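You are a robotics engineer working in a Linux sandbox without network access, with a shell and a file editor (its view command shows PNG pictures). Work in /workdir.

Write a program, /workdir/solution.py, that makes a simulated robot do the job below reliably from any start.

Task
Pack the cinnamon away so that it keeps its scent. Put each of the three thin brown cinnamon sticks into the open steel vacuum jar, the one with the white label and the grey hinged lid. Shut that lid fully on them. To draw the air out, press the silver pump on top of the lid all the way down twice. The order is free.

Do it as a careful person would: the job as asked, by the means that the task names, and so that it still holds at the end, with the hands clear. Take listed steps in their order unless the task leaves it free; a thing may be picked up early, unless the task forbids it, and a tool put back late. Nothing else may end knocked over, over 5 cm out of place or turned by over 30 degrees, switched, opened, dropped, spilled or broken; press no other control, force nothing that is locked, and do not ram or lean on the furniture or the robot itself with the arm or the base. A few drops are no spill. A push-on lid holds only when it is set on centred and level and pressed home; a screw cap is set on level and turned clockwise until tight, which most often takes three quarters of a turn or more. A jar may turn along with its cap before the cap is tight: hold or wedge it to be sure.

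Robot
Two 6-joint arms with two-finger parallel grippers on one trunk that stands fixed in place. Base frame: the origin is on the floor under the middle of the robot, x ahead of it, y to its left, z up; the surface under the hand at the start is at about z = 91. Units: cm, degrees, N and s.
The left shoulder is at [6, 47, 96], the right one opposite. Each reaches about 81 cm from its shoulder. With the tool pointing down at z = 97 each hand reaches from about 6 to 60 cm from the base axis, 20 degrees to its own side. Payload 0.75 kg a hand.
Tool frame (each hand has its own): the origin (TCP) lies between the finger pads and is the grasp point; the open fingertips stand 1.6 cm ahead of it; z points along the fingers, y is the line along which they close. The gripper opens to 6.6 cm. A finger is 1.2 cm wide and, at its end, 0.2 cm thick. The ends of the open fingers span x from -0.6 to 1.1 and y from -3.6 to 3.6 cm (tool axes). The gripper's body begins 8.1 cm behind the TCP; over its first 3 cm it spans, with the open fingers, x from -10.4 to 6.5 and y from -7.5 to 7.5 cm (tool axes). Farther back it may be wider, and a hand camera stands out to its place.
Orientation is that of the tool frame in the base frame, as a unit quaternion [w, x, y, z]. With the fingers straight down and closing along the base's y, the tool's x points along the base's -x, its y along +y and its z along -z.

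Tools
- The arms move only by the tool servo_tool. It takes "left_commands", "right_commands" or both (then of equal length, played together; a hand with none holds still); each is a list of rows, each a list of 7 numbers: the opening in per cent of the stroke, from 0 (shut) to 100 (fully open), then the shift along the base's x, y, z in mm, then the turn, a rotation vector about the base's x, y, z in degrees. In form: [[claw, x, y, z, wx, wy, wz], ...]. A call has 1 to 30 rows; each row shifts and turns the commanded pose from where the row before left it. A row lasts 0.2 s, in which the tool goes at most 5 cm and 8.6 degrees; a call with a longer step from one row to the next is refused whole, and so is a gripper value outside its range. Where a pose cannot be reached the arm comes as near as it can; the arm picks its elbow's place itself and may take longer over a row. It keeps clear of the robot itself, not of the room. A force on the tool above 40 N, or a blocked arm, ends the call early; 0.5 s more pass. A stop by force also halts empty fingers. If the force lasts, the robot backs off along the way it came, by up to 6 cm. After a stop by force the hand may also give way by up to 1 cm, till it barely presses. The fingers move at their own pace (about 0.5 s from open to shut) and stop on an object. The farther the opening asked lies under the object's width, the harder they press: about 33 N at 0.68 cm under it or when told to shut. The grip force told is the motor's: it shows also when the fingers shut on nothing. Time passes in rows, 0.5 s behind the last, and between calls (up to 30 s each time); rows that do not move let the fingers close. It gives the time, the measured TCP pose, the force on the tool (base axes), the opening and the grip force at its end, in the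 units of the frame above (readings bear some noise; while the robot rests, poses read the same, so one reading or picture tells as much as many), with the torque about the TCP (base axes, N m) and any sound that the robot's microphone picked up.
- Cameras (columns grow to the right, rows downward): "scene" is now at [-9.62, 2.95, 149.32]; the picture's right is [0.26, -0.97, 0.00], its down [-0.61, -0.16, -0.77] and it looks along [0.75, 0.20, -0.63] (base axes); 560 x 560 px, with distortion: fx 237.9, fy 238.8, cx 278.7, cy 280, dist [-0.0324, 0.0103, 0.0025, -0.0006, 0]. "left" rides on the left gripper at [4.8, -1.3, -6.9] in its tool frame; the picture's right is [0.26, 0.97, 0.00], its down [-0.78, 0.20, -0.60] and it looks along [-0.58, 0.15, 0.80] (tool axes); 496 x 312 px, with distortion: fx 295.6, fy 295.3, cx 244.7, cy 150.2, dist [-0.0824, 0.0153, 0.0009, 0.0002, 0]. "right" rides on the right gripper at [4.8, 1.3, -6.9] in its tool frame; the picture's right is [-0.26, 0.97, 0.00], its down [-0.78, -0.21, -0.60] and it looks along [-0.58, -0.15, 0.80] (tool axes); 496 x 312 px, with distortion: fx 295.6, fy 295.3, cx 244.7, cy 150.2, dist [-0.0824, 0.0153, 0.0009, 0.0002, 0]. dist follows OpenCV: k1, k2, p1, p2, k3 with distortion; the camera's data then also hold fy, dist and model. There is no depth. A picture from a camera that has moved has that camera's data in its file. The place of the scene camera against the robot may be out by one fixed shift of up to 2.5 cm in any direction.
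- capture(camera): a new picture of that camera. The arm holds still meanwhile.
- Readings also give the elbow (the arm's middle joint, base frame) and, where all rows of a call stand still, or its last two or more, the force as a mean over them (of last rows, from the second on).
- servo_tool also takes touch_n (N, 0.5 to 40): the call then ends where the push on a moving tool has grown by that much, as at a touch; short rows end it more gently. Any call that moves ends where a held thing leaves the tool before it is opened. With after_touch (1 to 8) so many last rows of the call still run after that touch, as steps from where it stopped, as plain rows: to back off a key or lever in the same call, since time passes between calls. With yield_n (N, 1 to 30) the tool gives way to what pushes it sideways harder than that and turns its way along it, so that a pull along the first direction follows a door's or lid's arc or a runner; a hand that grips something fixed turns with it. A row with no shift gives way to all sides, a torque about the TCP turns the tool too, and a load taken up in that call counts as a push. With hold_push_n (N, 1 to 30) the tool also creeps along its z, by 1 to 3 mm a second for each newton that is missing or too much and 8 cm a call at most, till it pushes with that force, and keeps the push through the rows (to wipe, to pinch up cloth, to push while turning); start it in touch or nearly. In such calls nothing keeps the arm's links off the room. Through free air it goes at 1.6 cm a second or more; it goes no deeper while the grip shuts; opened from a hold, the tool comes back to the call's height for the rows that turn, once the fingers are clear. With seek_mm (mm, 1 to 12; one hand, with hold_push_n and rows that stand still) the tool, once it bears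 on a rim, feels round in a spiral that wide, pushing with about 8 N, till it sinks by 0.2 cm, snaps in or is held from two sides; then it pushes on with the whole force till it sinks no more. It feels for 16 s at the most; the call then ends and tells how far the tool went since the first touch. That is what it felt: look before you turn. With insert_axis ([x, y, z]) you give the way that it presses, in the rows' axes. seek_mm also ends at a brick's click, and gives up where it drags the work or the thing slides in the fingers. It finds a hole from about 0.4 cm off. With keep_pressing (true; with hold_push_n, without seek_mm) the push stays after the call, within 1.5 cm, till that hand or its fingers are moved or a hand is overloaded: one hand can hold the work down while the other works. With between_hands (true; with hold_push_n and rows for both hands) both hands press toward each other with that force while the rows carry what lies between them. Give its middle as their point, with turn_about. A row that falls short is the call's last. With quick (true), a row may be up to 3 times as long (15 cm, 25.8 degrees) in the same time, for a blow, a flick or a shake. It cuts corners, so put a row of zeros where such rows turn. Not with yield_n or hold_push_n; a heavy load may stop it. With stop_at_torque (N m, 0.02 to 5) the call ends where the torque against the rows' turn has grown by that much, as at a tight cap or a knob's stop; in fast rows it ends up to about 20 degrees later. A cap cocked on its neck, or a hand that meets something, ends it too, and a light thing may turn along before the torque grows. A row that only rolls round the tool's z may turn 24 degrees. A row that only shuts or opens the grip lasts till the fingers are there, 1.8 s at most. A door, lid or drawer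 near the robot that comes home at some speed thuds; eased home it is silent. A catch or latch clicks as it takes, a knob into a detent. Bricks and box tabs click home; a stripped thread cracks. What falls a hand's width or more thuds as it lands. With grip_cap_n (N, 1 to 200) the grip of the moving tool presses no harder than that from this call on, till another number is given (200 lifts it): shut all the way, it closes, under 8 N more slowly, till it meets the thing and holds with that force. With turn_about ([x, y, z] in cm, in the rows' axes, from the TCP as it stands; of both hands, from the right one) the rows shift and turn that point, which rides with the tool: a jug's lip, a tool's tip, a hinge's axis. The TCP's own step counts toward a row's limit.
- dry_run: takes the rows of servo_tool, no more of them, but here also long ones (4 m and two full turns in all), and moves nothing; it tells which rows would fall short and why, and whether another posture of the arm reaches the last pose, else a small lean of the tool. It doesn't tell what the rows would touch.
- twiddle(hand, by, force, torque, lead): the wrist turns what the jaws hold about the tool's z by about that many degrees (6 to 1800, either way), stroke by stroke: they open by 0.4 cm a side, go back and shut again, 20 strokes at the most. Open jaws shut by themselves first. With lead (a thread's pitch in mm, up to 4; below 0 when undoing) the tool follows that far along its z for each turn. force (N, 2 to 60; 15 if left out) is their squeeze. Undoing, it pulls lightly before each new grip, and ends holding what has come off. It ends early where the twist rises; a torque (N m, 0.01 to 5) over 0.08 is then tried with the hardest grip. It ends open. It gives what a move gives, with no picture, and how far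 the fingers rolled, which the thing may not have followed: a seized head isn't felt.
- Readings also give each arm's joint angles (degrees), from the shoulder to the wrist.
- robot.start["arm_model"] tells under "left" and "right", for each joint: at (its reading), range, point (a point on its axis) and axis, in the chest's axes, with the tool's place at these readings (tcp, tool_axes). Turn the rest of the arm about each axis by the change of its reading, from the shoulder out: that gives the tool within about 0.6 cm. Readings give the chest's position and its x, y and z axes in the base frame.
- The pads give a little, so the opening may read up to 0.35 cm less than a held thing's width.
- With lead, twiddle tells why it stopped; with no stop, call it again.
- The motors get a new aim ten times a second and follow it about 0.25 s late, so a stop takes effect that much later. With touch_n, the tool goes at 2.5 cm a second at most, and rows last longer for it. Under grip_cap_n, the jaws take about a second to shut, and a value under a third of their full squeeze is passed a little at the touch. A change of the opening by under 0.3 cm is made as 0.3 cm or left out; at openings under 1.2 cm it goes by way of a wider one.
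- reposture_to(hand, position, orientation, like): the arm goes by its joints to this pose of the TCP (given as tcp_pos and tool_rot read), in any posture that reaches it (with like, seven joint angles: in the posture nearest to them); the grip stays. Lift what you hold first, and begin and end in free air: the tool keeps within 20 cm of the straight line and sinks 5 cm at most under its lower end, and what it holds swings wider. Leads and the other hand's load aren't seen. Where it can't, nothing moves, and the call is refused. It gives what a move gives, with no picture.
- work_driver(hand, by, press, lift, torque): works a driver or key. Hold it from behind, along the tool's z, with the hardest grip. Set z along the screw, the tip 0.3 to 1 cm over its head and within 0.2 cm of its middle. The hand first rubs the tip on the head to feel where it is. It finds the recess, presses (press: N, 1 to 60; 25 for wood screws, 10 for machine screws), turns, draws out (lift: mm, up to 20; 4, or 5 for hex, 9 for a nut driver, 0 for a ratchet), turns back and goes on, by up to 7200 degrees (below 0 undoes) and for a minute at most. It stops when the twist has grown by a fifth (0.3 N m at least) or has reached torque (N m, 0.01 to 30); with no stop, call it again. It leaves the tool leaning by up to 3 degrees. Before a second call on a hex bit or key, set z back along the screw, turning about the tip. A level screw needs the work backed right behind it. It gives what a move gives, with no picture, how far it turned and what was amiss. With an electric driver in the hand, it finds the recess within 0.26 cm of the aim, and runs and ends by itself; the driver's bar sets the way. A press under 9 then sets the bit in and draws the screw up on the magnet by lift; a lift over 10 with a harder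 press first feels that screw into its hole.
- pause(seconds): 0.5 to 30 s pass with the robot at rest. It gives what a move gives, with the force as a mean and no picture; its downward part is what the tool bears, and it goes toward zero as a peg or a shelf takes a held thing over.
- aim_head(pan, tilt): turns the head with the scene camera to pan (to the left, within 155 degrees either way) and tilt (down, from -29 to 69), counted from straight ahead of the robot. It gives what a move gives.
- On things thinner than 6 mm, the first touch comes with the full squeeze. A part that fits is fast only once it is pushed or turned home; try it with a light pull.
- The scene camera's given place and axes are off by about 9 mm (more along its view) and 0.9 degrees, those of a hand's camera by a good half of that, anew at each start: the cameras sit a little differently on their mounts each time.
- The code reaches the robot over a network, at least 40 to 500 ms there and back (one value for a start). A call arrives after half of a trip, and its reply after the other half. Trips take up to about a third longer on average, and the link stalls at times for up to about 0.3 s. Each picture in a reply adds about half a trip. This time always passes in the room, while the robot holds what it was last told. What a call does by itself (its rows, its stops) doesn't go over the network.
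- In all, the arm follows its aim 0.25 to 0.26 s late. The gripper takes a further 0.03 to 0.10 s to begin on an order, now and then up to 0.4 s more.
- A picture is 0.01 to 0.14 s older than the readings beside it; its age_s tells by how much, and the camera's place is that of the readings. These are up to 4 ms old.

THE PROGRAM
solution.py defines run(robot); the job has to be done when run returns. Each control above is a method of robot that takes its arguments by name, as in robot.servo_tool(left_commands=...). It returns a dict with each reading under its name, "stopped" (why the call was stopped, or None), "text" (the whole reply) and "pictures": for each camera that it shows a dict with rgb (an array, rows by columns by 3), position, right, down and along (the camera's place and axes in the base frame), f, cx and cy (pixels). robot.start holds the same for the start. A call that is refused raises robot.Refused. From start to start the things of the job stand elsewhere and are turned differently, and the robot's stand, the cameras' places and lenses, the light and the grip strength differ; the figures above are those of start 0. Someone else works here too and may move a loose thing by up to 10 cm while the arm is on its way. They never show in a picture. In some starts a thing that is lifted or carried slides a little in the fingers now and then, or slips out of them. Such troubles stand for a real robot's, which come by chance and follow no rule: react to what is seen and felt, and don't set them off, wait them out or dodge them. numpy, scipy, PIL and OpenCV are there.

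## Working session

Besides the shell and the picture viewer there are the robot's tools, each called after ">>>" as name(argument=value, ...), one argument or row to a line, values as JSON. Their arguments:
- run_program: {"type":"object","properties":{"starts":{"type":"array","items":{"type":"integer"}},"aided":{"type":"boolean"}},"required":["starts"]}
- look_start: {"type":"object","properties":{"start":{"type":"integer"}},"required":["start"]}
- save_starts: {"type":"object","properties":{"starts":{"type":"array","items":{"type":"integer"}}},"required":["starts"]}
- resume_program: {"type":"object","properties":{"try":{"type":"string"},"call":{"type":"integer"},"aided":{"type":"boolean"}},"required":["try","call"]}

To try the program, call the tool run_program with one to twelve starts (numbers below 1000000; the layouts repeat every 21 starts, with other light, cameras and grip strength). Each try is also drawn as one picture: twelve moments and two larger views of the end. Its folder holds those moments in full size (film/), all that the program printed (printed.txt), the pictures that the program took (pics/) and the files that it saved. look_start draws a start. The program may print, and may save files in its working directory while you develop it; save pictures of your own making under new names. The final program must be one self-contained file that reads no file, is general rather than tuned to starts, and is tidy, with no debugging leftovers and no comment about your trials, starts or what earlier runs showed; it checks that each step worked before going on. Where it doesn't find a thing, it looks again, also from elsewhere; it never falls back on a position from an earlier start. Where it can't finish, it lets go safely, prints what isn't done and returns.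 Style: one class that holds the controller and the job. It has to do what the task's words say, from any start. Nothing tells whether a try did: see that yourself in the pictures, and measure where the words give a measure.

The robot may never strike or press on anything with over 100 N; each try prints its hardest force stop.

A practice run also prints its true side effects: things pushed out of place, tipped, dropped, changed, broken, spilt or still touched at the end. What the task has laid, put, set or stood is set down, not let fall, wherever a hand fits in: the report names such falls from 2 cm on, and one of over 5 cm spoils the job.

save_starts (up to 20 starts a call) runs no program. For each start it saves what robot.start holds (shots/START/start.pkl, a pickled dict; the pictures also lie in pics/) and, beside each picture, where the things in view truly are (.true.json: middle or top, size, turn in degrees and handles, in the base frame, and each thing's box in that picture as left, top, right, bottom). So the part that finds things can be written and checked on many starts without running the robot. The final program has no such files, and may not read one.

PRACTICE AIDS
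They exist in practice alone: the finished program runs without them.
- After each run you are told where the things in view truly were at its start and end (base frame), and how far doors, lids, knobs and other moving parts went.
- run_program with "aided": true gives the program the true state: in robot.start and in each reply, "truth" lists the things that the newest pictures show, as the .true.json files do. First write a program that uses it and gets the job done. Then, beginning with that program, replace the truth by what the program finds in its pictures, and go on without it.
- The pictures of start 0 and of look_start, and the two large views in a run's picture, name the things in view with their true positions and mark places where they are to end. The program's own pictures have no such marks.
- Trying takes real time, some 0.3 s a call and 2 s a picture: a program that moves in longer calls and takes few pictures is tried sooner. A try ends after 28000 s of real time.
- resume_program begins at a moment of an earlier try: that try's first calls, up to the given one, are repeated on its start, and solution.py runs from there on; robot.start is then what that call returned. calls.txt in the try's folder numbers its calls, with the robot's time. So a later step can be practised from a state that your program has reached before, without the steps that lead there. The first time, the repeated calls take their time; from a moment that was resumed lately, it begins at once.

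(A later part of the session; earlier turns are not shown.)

View /workdir/runs/009_start12/film.png

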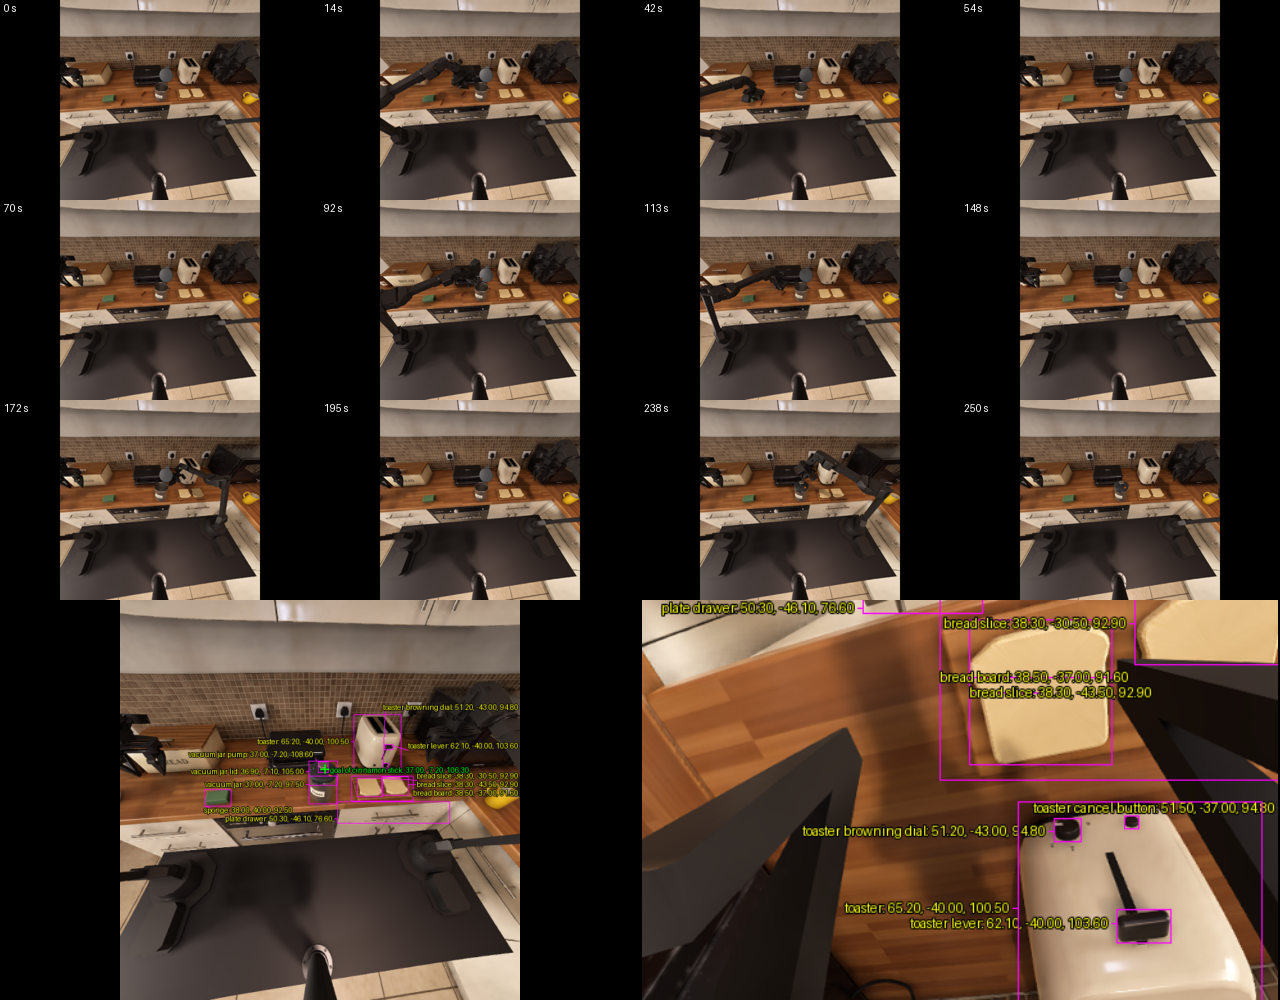

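```bash
cd /workdir; wc -l dev/p*.py dev/devlog.py dev/sim.py; cat dev/build.sh; cat dev/p1_head.py
```

```text
  297 dev/p1_head.py
   96 dev/p2_motion.py
  339 dev/p3_vision.py
  198 dev/p4_plan.py
  214 dev/p5_job.py
   69 dev/devlog.py
   73 dev/sim.py
 1286 total
#!/bin/bash
# build.sh -> dev/cur.py ; build.sh final -> solution.py ; build.sh dev -> solution.py with log + watchdog
cd /workdir/dev
cat p1_head.py p2_motion.py p3_vision.py p4_plan.py p5_job.py > cur.py
[ "$1" = final ] && cp cur.py ../solution.py
[ "$1" = dev ] && cat cur.py devlog.py > ../solution.py
python3 -m py_compile cur.py; wc -l cur.py
"""Pack three cinnamon sticks into the vacuum jar, shut its lid and work its pump twice.

Units are cm and degrees, in the base frame. The jar's known shape is fitted to every picture
that shows it. That locates the jar and also calibrates the scene camera and the joint offsets
of both arms, so that all moves can be planned in true coordinates against a model of the
hand, the jar and the things that stand about.
"""
from types import SimpleNamespace

import cv2
import numpy as np
from scipy import ndimage
from scipy.sparse.csgraph import dijkstra
from scipy.spatial.transform import Rotation

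X, Y, Z = np.eye(3)
COUNTER = 91.0

# Arms. SIDE is the sense in which the waist and the two roll joints count.
HANDS = ("left", "right")
SIDE = {"left": -1, "right": 1}
JOINTS = [0, 1, 3, 4, 5, 6]
UPPER_ARM, FOREARM, HAND_LENGTH, UPPER_ARM_BEND = 30.594, 30.0, 19.97, 11.31
JOINT_LEVER = np.array([0.8, 0.8, 0.6, 0.3, 0.35, 0.15])  # cm that the hand moves for a degree
JOINT_FRICTION = np.array([0.15, 0.9, 0.55, 0.3, 0.3, 0.3])
JOINT_SAG = np.array([0.0, 0.2, 0.45, 0.0, 0.0, 0.0])
FINGERTIP = np.array([0.3, 0.0, 1.6])
STROKE, GRASP_OPENING, RELEASE_OPENING = 6.6, 3.0, 1.9

# Jar. On the lid, lengths run from the hinge across it, sideways, and out of its top.
JAR_RADIUS, JAR_INSIDE, JAR_HEIGHT = 5.6, 5.3, 13.0
HINGE_OUT, HINGE_HEIGHT, LID_OPEN = 6.1, 13.1, 110.0
LID_RADIUS, LID_TOP = 5.7, 1.8
PUMP_RADIUS, PUMP_UNDERSIDE, PUMP_TOP, PUMP_TRAVEL = 1.95, 4.25, 4.9, 2.0
RELEASE_BUTTON = np.array([7.55, -4.05, 2.0])

STICKS, STICK_LENGTH, STICK_WIDTH, STICK_HEIGHT = 3, 7.0, 1.1, 0.9
PUMP_STROKES = 2

# The map of other things: the x and y of its cells, and the heights taken for those things.
MAP_STEP = 0.5
MAP_X, MAP_Y = np.arange(20, 66, MAP_STEP), np.arange(-60, 60, MAP_STEP)
LOW_THINGS, TALL_THINGS = 3.5, 16.0

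INFEASIBLE = 100.0  # the cost from which on a plan can't be used

# The estimated state: the scene camera's shift and turn, the joint offsets, the jar's x, y, yaw.
SCENE, JAR = slice(0, 6), slice(18, 21)
OFFSETS = {"left": slice(6, 12), "right": slice(12, 18)}
STATE_SPREAD = [1.6] * 3 + [0.9] * 3 + [2.3, 0.6, 0.6, 3.3, 2.3, 3.3] * 2 + [3.0, 3.0, 8.0]


class Trouble(Exception):
    """A step hasn't worked out."""


def length(v):
    return np.linalg.norm(v, axis=-1)


def unit(v):
    v = np.asarray(v, float)
    return v / (length(v)[..., None] + 1e-12)


def grid(*axes):
    """All combinations of the given values, one to a row."""
    return np.stack(np.meshgrid(*axes, indexing="ij"), -1).reshape(-1, len(axes)).astype(float)


def heading(angle):
    """The level unit vector at this azimuth."""
    angle = np.radians(angle)
    return np.stack([np.cos(angle), np.sin(angle), np.zeros_like(angle)], -1)


def turn(axis, angle=1.0):
    """Rotation matrices for the rotation vectors axis * angle."""
    vectors = np.asarray(axis) * np.asarray(angle, float)[..., None]
    matrices = Rotation.from_rotvec(vectors.reshape(-1, 3), degrees=True).as_matrix()
    return matrices.reshape(*vectors.shape, 3)


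def turn_vector(matrices):
    return Rotation.from_matrix(matrices).as_rotvec(degrees=True)


def transposed(matrices):
    return np.swapaxes(matrices, -1, -2)


def tool_frame(azimuth, tilt, roll):
    """The fingers point tilt away from straight down, toward azimuth."""
    return turn(Z, azimuth) @ turn(Y, 180.0 - np.asarray(tilt)) @ turn(Z, roll)


def box_distance(a, a_low, a_high, b, b_low, b_high):
    """Signed distance from a rectangle; with a as a radius, from a disc or a tube."""
    da, db = np.maximum(a_low - a, a - a_high), np.maximum(b_low - b, b - b_high)
    return np.hypot(np.maximum(da, 0), np.maximum(db, 0)) + np.minimum(np.maximum(da, db), 0)


def circle(centre, a, b, radius, count):
    """Points and tangents of a circle in the plane of a and b."""
    t = np.arange(count)[:, None] * 2 * np.pi / count
    return centre + radius * (a * np.cos(t) + b * np.sin(t)), b * np.cos(t) - a * np.sin(t)


def segment(start, end, count):
    """Points and tangents of a straight edge, short of its corners."""
    return (start + (end - start) * np.linspace(0.07, 0.93, count)[:, None],
            np.tile(unit(end - start), (count, 1)))


def joined(curves):
    return tuple(np.vstack(part) for part in zip(*curves))


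def densified(corners, step):
    """A path through these joint angles, in steps of at most about so many cm."""
    legs = [np.linspace(a, b, int(length((b - a) * JOINT_LEVER) / step) + 2)[1:]
            for a, b in zip(corners, corners[1:])]
    return np.vstack([corners[0]] + legs)


def shortfall(value, wanted, least):
    """A cost: none from the wanted value on, 1 at the least one, and steep below that."""
    part = np.maximum(wanted - value, 0) / (wanted - least)
    return part ** 2 + np.where(part > 1, INFEASIBLE * part, 0)


def sample(image, pixels):
    """Values of an image at pixels of shape (rows, count, 2); zero outside of it."""
    pixels = pixels.astype(np.float32)
    return np.concatenate([cv2.remap(image, pixels[i:i + 30000], None, cv2.INTER_LINEAR)
                           for i in range(0, len(pixels), 30000)])


class CinnamonPacker:
    """Controls the robot and does the job."""

    def __init__(self, robot):
        self.robot = robot
        self.reading = robot.start
        self.random = np.random.default_rng(0)
        self.state = np.zeros(len(STATE_SPREAD))
        self.state[JAR] = 40.0, 0.0, 0.0
        self.covariance = np.diag(np.square(STATE_SPREAD))
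        self.lid_angle = LID_OPEN
        self.clutter = {}
        self.counter_edge = None
        self.packed = 0
        self.lost_over_jar = 0
        self.strokes = 0
        self.arms = {hand: self.make_arm(hand) for hand in HANDS}

    def make_arm(self, hand):
        """What is kept of an arm. Its joint angles are those of the readings."""
        model, q = self.robot.start["arm_model"][hand], self.read_joints(hand)
        return SimpleNamespace(
            shoulder=np.add(model["point"][1], self.robot.start["chest position"]),
            limits=np.array(model["range"])[JOINTS], home=q, rest=q, aim=q,
            sense=np.zeros(6), bias=np.zeros(6), opening=STROKE, held=None, source=None,
            mount=np.zeros(3), mounted=False, looks=0, sightings=0)

    # ------------------------------------------------------------------ kinematics and shapes

    def read_joints(self, hand):
        return np.array(self.reading[hand + "_joint angles"])[JOINTS]

    def joints(self, hand):
        """The true joint angles: the readings with the calibrated offsets."""
        return self.read_joints(hand) + self.state[OFFSETS[hand]]

    def pose(self, hand):
        return self.forward(hand, self.joints(hand))[:2]

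    def fingertip(self, hand):
        tcp, tool = self.pose(hand)
        return tcp + tool @ FINGERTIP

    def grip_width(self, hand):
        return self.reading[hand + "_grip_width"]

    def forward(self, hand, q):
        """TCP, tool axes and elbow for joint angles of any leading shape."""
        side = SIDE[hand]
        waist = turn(Z, side * q[..., 0])
        upper = waist @ turn(Y, q[..., 1] + UPPER_ARM_BEND)
        elbow = self.arms[hand].shoulder + UPPER_ARM * upper[..., 2]
        fore = waist @ turn(Y, q[..., 1] + q[..., 2])
        tool = fore @ turn(Z, side * q[..., 3]) @ turn(Y, q[..., 4]) @ turn(Z, side * q[..., 5])
        return elbow + FOREARM * fore[..., 2] + HAND_LENGTH * tool[..., 2], tool, elbow

    def inverse(self, hand, tcp, tool):
        """Joint angles for tool poses, and how awkward each is: 0 easy, from 1 on unusable."""
        side = SIDE[hand]
        wrist = tcp - HAND_LENGTH * tool[..., 2] - self.arms[hand].shoulder
        reach = length(wrist)
        azimuth = np.degrees(np.arctan2(wrist[..., 1], wrist[..., 0]))
        polar = np.degrees(np.arccos(wrist[..., 2] / reach))

        def corner(near, far):
            cosine = (near ** 2 + reach ** 2 - far ** 2) / (2 * near * reach)
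            return np.degrees(np.arccos(np.clip(cosine, -1, 1)))

        upper = polar - corner(UPPER_ARM, FOREARM) - UPPER_ARM_BEND
        fore = polar + corner(FOREARM, UPPER_ARM)
        rest = transposed(turn(Z, azimuth) @ turn(Y, fore)) @ tool
        q = np.stack([side * azimuth, upper, fore - upper,
                      side * np.degrees(np.arctan2(rest[..., 1, 2], rest[..., 0, 2])),
                      np.degrees(np.arccos(np.clip(rest[..., 2, 2], -1, 1))),
                      side * np.degrees(np.arctan2(rest[..., 2, 1], -rest[..., 2, 0]))], -1)
        read, (low, high) = q - self.state[OFFSETS[hand]], self.arms[hand].limits.T
        room = np.minimum(read - low, high - read).min(-1)
        awkward = np.maximum.reduce([(reach - 53.0) / 4.8, (24.0 - reach) / 4.0,
                                     (14.0 - room) / 9.0, (32.0 - q[..., 4]) / 16.0,
                                     (np.abs(q[..., 3]) - 70.0) / 40.0])
        return q, np.maximum(awkward, 0)

    @staticmethod
    def finger_points(width):
        """Points round the fingers' cross-sections in the tool frame, from the tips backward."""
        z = np.array([1.6, 0.6, -0.4, -1.4, -2.4, -3.4, -4.4, -5.4, -6.8])
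        depth = [-1.6, 2.3, 5.3, 6.8]
        xs = [np.interp(-z, depth, x) for x in ([-0.2, -1.5, -2.6, -1.8], [0.85, 1.9, 3.0, 2.3])]
        ys = [np.interp(-z, depth, y) + width / 2 for y in ([0, 0.3, 0.4, 0.4], [0.25, 1.7, 2.5, 2.5])]
        xs.append(sum(xs) / 2)
        corners = [np.stack([x, sign * y, z], -1) for sign in (-1, 1) for x in xs for y in ys]
        return np.stack(corners, 1).reshape(-1, 3)

    def arm_spheres(self, hand, tcp, tool, elbow):
        """Centres and radii of spheres that cover the gripper's body and the forearm."""
        side = SIDE[hand]
        body = np.array([(x, y, -9.4, 1.45) for x in (-1.7, 1.4) for y in np.linspace(-6.2, 6.2, 8)]
                        + [(5.0, 1.3 * side, -7.5, 1.7), (3.4, 0.6 * side, -9.6, 1.5),
                           (-7.9, 0, -10.8, 3.0), (-4.2, 0, -11.6, 1.8)]
                        + [(0, 0, z, 3.6) for z in (-13.0, -16.5, -20.0)])
        centres = tcp[..., None, :] + body[:, :3] @ transposed(tool)
        wrist = centres[..., -1:, :]
        forearm = wrist + (elbow[..., None, :] - wrist) * np.linspace(0.125, 1, 8)[:, None]
        return np.concatenate([centres, forearm], -2), np.r_[body[:, 3], [3.2] * 8]

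    def arm_shape(self, hand, q, opening, held=None):
        """Points and radii that cover the fingers, then the rest of the arm and a held stick."""
        tcp, tool, elbow = self.forward(hand, q)
        centres, radii = self.arm_spheres(hand, tcp, tool, elbow)
        fingers = self.finger_points(opening)
        stick = np.empty((0, 3)) if held is None else np.linspace(*held, 7)
        placed = [tcp[..., None, :] + part @ transposed(tool) for part in (fingers, stick)]
        return (np.concatenate([placed[0], centres, placed[1]], -2),
                np.r_[np.zeros(len(fingers)), radii, np.full(len(stick), STICK_WIDTH / 2)])

    @property
    def jar_foot(self):
        return np.r_[self.state[JAR][:2], COUNTER]

    @property
    def jar_mouth(self):
        return self.jar_foot + JAR_HEIGHT * Z

    def lid_frame(self, angle=None, yaw=None):
        """The hinge, and as rows the lid's axes: across it, sideways, out of its top."""
        out = heading(self.state[JAR][2] if yaw is None else yaw)
        angle = np.radians(self.lid_angle if angle is None else angle)[..., None]
        across, up = Z * np.sin(angle) - out * np.cos(angle), Z * np.cos(angle) + out * np.sin(angle)
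        axes = np.stack([across, np.cross(across, up), up], -2)
        return self.jar_foot + HINGE_OUT * out + HINGE_HEIGHT * Z, axes

    def jar_distances(self, points, lid=None):
        """Signed distances of points from the jar's wall, the lid, the pump, the release button."""
        hinge, axes = lid or self.lid_frame()
        rel = points - self.jar_foot
        wall = box_distance(np.hypot(rel[..., 0], rel[..., 1]), JAR_INSIDE - 0.1, JAR_RADIUS,
                            rel[..., 2], 0, JAR_HEIGHT)
        on_lid = (points - hinge) @ transposed(axes)
        across, side, up = np.moveaxis(on_lid, -1, 0)
        radius = np.hypot(across - HINGE_OUT, side)
        disc = box_distance(radius, -9, LID_RADIUS, up, 0, LID_TOP)
        tab = box_distance(np.hypot(across - 11.6, side), -9, 1.7, up, 0.4, 1.2)
        cap = box_distance(radius, -9, PUMP_RADIUS, up, PUMP_UNDERSIDE, PUMP_TOP)
        stem = box_distance(radius, -9, 1.1, up, 1.0, PUMP_UNDERSIDE + 0.2)
        button = length(on_lid - RELEASE_BUTTON) - 0.9
        return wall, np.minimum(disc, tab), np.minimum(cap, stem), button

    def clutter_distance(self, points, height):
        """Signed distances of points from the other things of this height."""
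        rows, columns = (np.clip(((points[..., i] - axis[0]) / MAP_STEP).round().astype(int),
                                 0, len(axis) - 1) for i, axis in enumerate((MAP_X, MAP_Y)))
        return box_distance(self.clutter[height][rows, columns], -99, 0, points[..., 2], 0, COUNTER + height)

    def clearance(self, hand, q, opening, held=None):
        """How far the arm stays from everything at these joint angles."""
        points, radii = self.arm_shape(hand, q, opening, held)
        distances = [*self.jar_distances(points), points[..., 2] - COUNTER,
                     *(self.clutter_distance(points, height) for height in self.clutter)]
        return (np.minimum.reduce(distances) - radii).min(-1)
```

```bash
cd /workdir; cat dev/p2_motion.py; cat dev/p5_job.py
```

```text
    # ------------------------------------------------------------------ moving

    def joint_lead(self, hand, q, sense):
        """How far the aim must lead joints that move in this sense, against friction and sag."""
        tcp, tool, _ = self.forward(hand, q)
        stretch = length((tcp - HAND_LENGTH / 2 * tool[..., 2] - self.arms[hand].shoulder)[..., :2])
        load = (stretch[..., None] - 28) * [0, 1, 0, 0, 0, 0]
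        return 0.8 * sense * (JOINT_FRICTION + 0.02 * load) - JOINT_SAG - 0.04 * load

    def servo(self, hand, steps):
        """Send rows of shifts and turns with the arm's opening; raise Trouble if they end early."""
        arm = self.arms[hand]
        rows = [[100 * arm.opening / STROKE, *map(float, step)] for step in steps]
        for first in range(0, len(rows), 30):
            self.reading = self.robot.servo_tool(**{hand + "_commands": rows[first:first + 30]})
            reason = self.reading["stopped"] or next((key for key in self.reading if "out of reach" in key), None)
            if reason:
                arm.rest = self.read_joints(hand)
                arm.aim = arm.rest + self.joint_lead(hand, arm.rest, arm.sense) + arm.bias
                raise Trouble(reason)

    def grip(self, hand, opening):
        if opening != self.arms[hand].opening:
            self.arms[hand].opening = opening
            self.servo(hand, np.zeros((1, 6)))

    def follow(self, hand, waypoints, pace=3.0, touching=False):
        """Move through true joint angles at so many cm a row.

        After a free move, what the arm is off by is learnt as a bias. After one that may have
        touched something, the next move goes on from where the arm was meant to be.
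        """
        arm = self.arms[hand]
        path = densified(np.vstack([arm.rest, waypoints - self.state[OFFSETS[hand]]]), 0.4)
        senses = [arm.sense]
        for step in np.diff(path, axis=0):
            senses.append(np.clip(senses[-1] + step / 0.08, -1, 1))
        aims = path + self.joint_lead(hand, path, np.array(senses)) + arm.bias
        aims = densified(np.vstack([arm.aim, aims]), 0.5)
        steps = self.tool_steps(hand, aims)
        way = np.r_[0, np.cumsum(np.maximum(length(steps[:, :3]) / 10, length(steps[:, 3:]) / 2.5) + 1e-6)]
        marks = np.linspace(0, way[-1], int(way[-1] / pace) + 2)
        aims = np.stack([np.interp(marks, way, column) for column in aims.T], -1)
        arm.sense = senses[-1]
        self.servo(hand, self.tool_steps(hand, aims))
        arm.aim, arm.rest = aims[-1], path[-1] if touching else self.read_joints(hand)
        if not touching:
            if length((arm.rest - path[-1]) * JOINT_LEVER) > 4.0:
                raise Trouble("the arm was held up")
            arm.bias = arm.aim - arm.rest - self.joint_lead(hand, arm.rest, arm.sense)

    def tool_steps(self, hand, q):
        """The shifts in mm and the turns between successive joint angles."""
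        tcp, tool, _ = self.forward(hand, q)
        return np.c_[10 * np.diff(tcp, axis=0), turn_vector(tool[1:] @ transposed(tool[:-1]))]

    def glide(self, hand, tcp, tool, pace=1.0, touching=False):
        """Move the tool along a straight line."""
        start, start_tool, _ = self.forward(hand, self.arms[hand].rest + self.state[OFFSETS[hand]])
        parts = np.linspace(0, 1, int(length(tcp - start)) + 2)[1:]
        tools = turn(turn_vector(tool @ start_tool.T), parts) @ start_tool
        self.follow(hand, self.inverse(hand, start + parts[:, None] * (tcp - start), tools)[0], pace, touching)

    def settle(self, hand, tcp, tool, tolerance=0.2):
        """Work off what the soft joints leave of the way to a nearby pose."""
        for _ in range(4):
            if length(self.fingertip(hand) - tcp - tool @ FINGERTIP) < tolerance:
                break
            self.follow(hand, self.inverse(hand, tcp, tool)[0], 1.5)

    def press(self, hand, tcp, tool, step, count):
        """Aim at a pose and then lower, step by step; tell whether the hand has come to a stand."""
        self.glide(hand, tcp, tool, 0.6, touching=True)
        for index in range(1, count + 1):
            before = self.fingertip(hand)[2]
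            self.glide(hand, tcp - index * step * Z, tool, 0.4, touching=True)
            if before - self.fingertip(hand)[2] < 0.35 * step:
                return True
        return False

    def travel(self, hand, goal, margin=2.5, pace=3.0):
        """Go round everything to these joint angles."""
        for room in (margin, margin / 2):
            waypoints = self.find_way(hand, self.joints(hand), goal, room)
            if waypoints is not None:
                return self.follow(hand, waypoints, pace)
        raise Trouble("there is no free way for the arm")

    def go_home(self, hand):
        """Bring an arm out of the way; open an empty hand only once it is there."""
        arm = self.arms[hand]
        if length((self.read_joints(hand) - arm.home) * JOINT_LEVER) > 5:
            self.travel(hand, arm.home + self.state[OFFSETS[hand]])
        if arm.held is None:
            self.grip(hand, STROKE)

    # ------------------------------------------------------------------ keeping track

    def stand_clear(self):
        for hand in HANDS:
            arm = self.arms[hand]
            if arm.held is not None and not self.holds_stick(hand):
                arm.held = None
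                self.lost_over_jar += length((self.fingertip(hand) - self.jar_foot)[:2]) < JAR_RADIUS + 4
            self.go_home(hand)

    def holds_stick(self, hand):
        return 0.3 < self.grip_width(hand) < STICK_WIDTH + 0.3

    def survey(self):
        """With both arms out of the way, see how things stand; give the scene picture."""
        self.stand_clear()
        for pan, tilt in ((0, 45), (25, 45), (-25, 45), (None, None)):
            view = self.look("scene")
            if self.clutter and self.follow_jar(view) or self.search_jar(view):
                self.measure_lid(view)
                self.map_clutter(view)
                return view
            if pan is not None:
                self.reading = self.robot.aim_head(pan=pan, tilt=tilt)
                self.covariance[SCENE, SCENE] += np.diag(np.square(STATE_SPREAD[SCENE])) / 4
        raise Trouble("the jar is nowhere to be seen")

    def check_jar(self, hand=None):
        """Raise Trouble if the jar has left its place; tell whether the hand's camera saw it."""
        before = self.state[JAR].copy()
        view = self.look("scene")
        if not self.follow_jar(view) and len(self.jar_contour(view)[0]) > 90:
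            self.search_jar(view)
            raise Trouble("the jar is no longer in its place")
        if length((self.state[JAR] - before) * [1, 1, 0.2]) > 1.5:
            raise Trouble("the jar has moved")
        return hand is not None and self.follow_jar(self.look(hand))

    # ------------------------------------------------------------------ the job

    def calibrate(self):
        """Let each hand's camera see the jar from two sides."""
        for hand in HANDS:
            arm = self.arms[hand]
            for _ in range(5):
                if arm.sightings >= 2:
                    break
                self.survey() if arm.sightings == 0 else None
                margin = 3.5 if arm.sightings else 7.0
                rolls = ((40, 170), (-170, -40))[arm.looks % 2]
                arm.looks += 1
                plan = self.plan_look(hand, self.jar_foot + 11 * Z, margin, rolls)
                if plan.cost < INFEASIBLE:
                    self.travel(hand, plan.q[0], margin)
                    arm.mounted = arm.mounted or self.calibrate_mount(self.look(hand))
                    arm.sightings += arm.mounted and self.check_jar(hand)
            if arm.sightings < 2:
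                raise Trouble(f"the {hand} hand's camera doesn't find the jar")
        return True

    def search_sticks(self):
        """Look with the hands' cameras behind the jar and along the counter."""
        behind = unit((self.jar_foot - self.robot.start["pictures"]["scene"]["position"]) * [1, 1, 0])
        aside = np.cross(Z, behind)
        places = [self.jar_foot + 10 * behind + side * aside for side in (-5, 5)]
        places += [np.array([self.counter_edge + 13, y, COUNTER]) for y in (-35, -18, 0, 18, 35)]
        for place in places:
            plan = min((self.plan_look(hand, place, 3.0, steep=True) for hand in HANDS), key=lambda plan: plan.cost)
            if plan.cost < INFEASIBLE:
                self.go_home(HANDS[plan.hand == "left"])
                self.travel(plan.hand, plan.q[0])
                sticks = self.find_sticks(self.look(plan.hand))
                if sticks:
                    return sticks
        return []

    def pack_stick(self):
        """Take a stick to the jar; tell whether all of them are in it."""
        view = self.survey()
        hand = next((hand for hand in HANDS if self.arms[hand].held is not None), None)
        if hand is None:
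            sticks = self.find_sticks(view)
            if not sticks and self.packed < STICKS:
                sticks = self.search_sticks()
            if not sticks:
                if self.packed + self.lost_over_jar >= STICKS:
                    return True
                raise Trouble("a stick is nowhere to be seen")
            plan = self.best_plan([self.plan_grasp(hand, stick) for stick in sticks for hand in HANDS],
                                  "take a stick")
            hand = plan.hand
            self.go_home(HANDS[hand == "left"])
            self.pick(plan)
        self.place(hand)
        return False

    def pick(self, plan):
        hand = plan.hand
        self.grip(hand, GRASP_OPENING)
        for _ in range(3):
            self.travel(hand, plan.q[0])
            self.settle(hand, plan.tcp[0], plan.tool[0], 0.6)
            self.check_jar()
            sticks = self.find_sticks(self.look(hand), 0.5)
            stick = min(sticks, key=lambda seen: length((seen - plan.stick)[:2]), default=None)
            if stick is None or length((stick - plan.stick)[:2]) > 5:
                raise Trouble("the stick is no longer in its place")
            twist = (stick[2] - plan.stick[2] + 90) % 180 - 90
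            near = length((stick - plan.stick)[:2]) < 1.8 and abs(twist) < 15
            stick[2] = plan.stick[2] + twist
            plan = self.best_plan([self.plan_grasp(hand, stick, plan.choice if near else None)], "take a stick")
            if near:
                break
        else:
            raise Trouble("the stick doesn't stay in its place")
        tool = plan.tool[0]
        self.glide(hand, plan.tcp[1], tool)
        self.settle(hand, plan.tcp[1], tool)
        if not self.press(hand, plan.tcp[2] - 0.3 * Z, tool, 0.4, 4):
            raise Trouble("the fingers don't reach the counter")
        self.grip(hand, 0)
        if self.holds_stick(hand):
            self.arms[hand].held, self.arms[hand].source = plan.held, plan
        else:
            self.grip(hand, GRASP_OPENING)
        self.glide(hand, plan.tcp[0], tool)
        if not self.holds_stick(hand):
            raise Trouble("the fingers have missed the stick")

    def place(self, hand):
        arm = self.arms[hand]
        plan = self.best_plan([self.plan_placing(hand, arm.held)], "put a stick into the jar")
        self.travel(hand, plan.q[0], pace=2.5)
        self.settle(hand, plan.tcp[0], plan.tool[0], 0.6)
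        self.check_jar(hand)
        plan = self.best_plan([self.plan_placing(hand, arm.held, plan.choice)], "put a stick into the jar")
        tool = plan.tool[0]
        self.glide(hand, plan.tcp[1], tool)
        self.settle(hand, plan.tcp[1], tool)
        self.glide(hand, plan.tcp[-1], tool, 0.8, touching=True)
        if not self.holds_stick(hand):
            raise Trouble("the stick has slipped out")
        self.grip(hand, RELEASE_OPENING)
        arm.held = None
        self.packed += 1
        self.glide(hand, plan.tcp[0], tool)

    def shut_lid(self):
        """Push the lid down unless it is seen to be shut; tell whether it is."""
        self.survey()
        if self.lid_angle < 3:
            return True
        plan = self.best_plan([self.plan_shutting(hand) for hand in HANDS], "shut the lid")
        hand = plan.hand
        self.grip(hand, 0)
        self.travel(hand, plan.q[0])
        self.check_jar()
        self.settle(hand, plan.tcp[0], plan.tool[0], 0.3)
        for index in (2, 4, 6):
            self.follow(hand, plan.q[index - 1:index + 1], 1.2)
            self.lid_angle = plan.angles[index]
        self.follow(hand, plan.q[7], 0.8)
        self.press(hand, plan.tcp[-1] - 0.3 * Z, plan.tool[-1], 0.6, 3)
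        self.lid_angle = 0.0
        self.loosen_jar(0.5, 3.0)
        self.glide(hand, plan.tcp[-1] - 3.5 * plan.tool[-1][:, 2], plan.tool[-1])
        return False

    def work_pump(self):
        """Press the pump till it stands, and let it rise again, as often as is still due."""
        self.survey()
        plan = self.best_plan([self.plan_pumping(hand) for hand in HANDS], "press the pump")
        hand = plan.hand
        self.grip(hand, 0)
        self.travel(hand, plan.q[0])
        while self.strokes < PUMP_STROKES:
            self.check_jar(hand)
            plan = self.plan_pumping(hand, plan.choice)
            tool = plan.tool[0]
            self.settle(hand, plan.tcp[0], tool)
            stood = self.press(hand, plan.tcp[2] - 1.2 * Z, tool, 0.8, 4)
            depth = plan.tcp[1][2] - self.pose(hand)[0][2]
            self.glide(hand, plan.tcp[0], tool)
            if not stood or abs(depth - PUMP_TRAVEL) > 0.8:
                raise Trouble("the pump didn't come to a stand at its bottom")
            self.strokes += 1
        return True

    def work(self):
        steps = [("find the jar", self.calibrate, 3),
                 ("put the three sticks into the jar", self.pack_stick, STICKS + 8),
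                 ("shut the lid", self.shut_lid, 4),
                 ("press the pump twice", self.work_pump, 3)]
        for index, (_, step, tries) in enumerate(steps):
            if not self.persist(step, tries):
                print("Not done:", "; ".join(name for name, _, _ in steps[index:]))
                break
        self.persist(lambda: self.stand_clear() is None, 2)

    @staticmethod
    def persist(step, tries):
        """Repeat a step till it tells that it is done, so many times at most."""
        for _ in range(tries):
            try:
                if step():
                    return True
            except Trouble as trouble:
                print("Setback:", trouble)
        return False


def run(robot):
    CinnamonPacker(robot).work()
```

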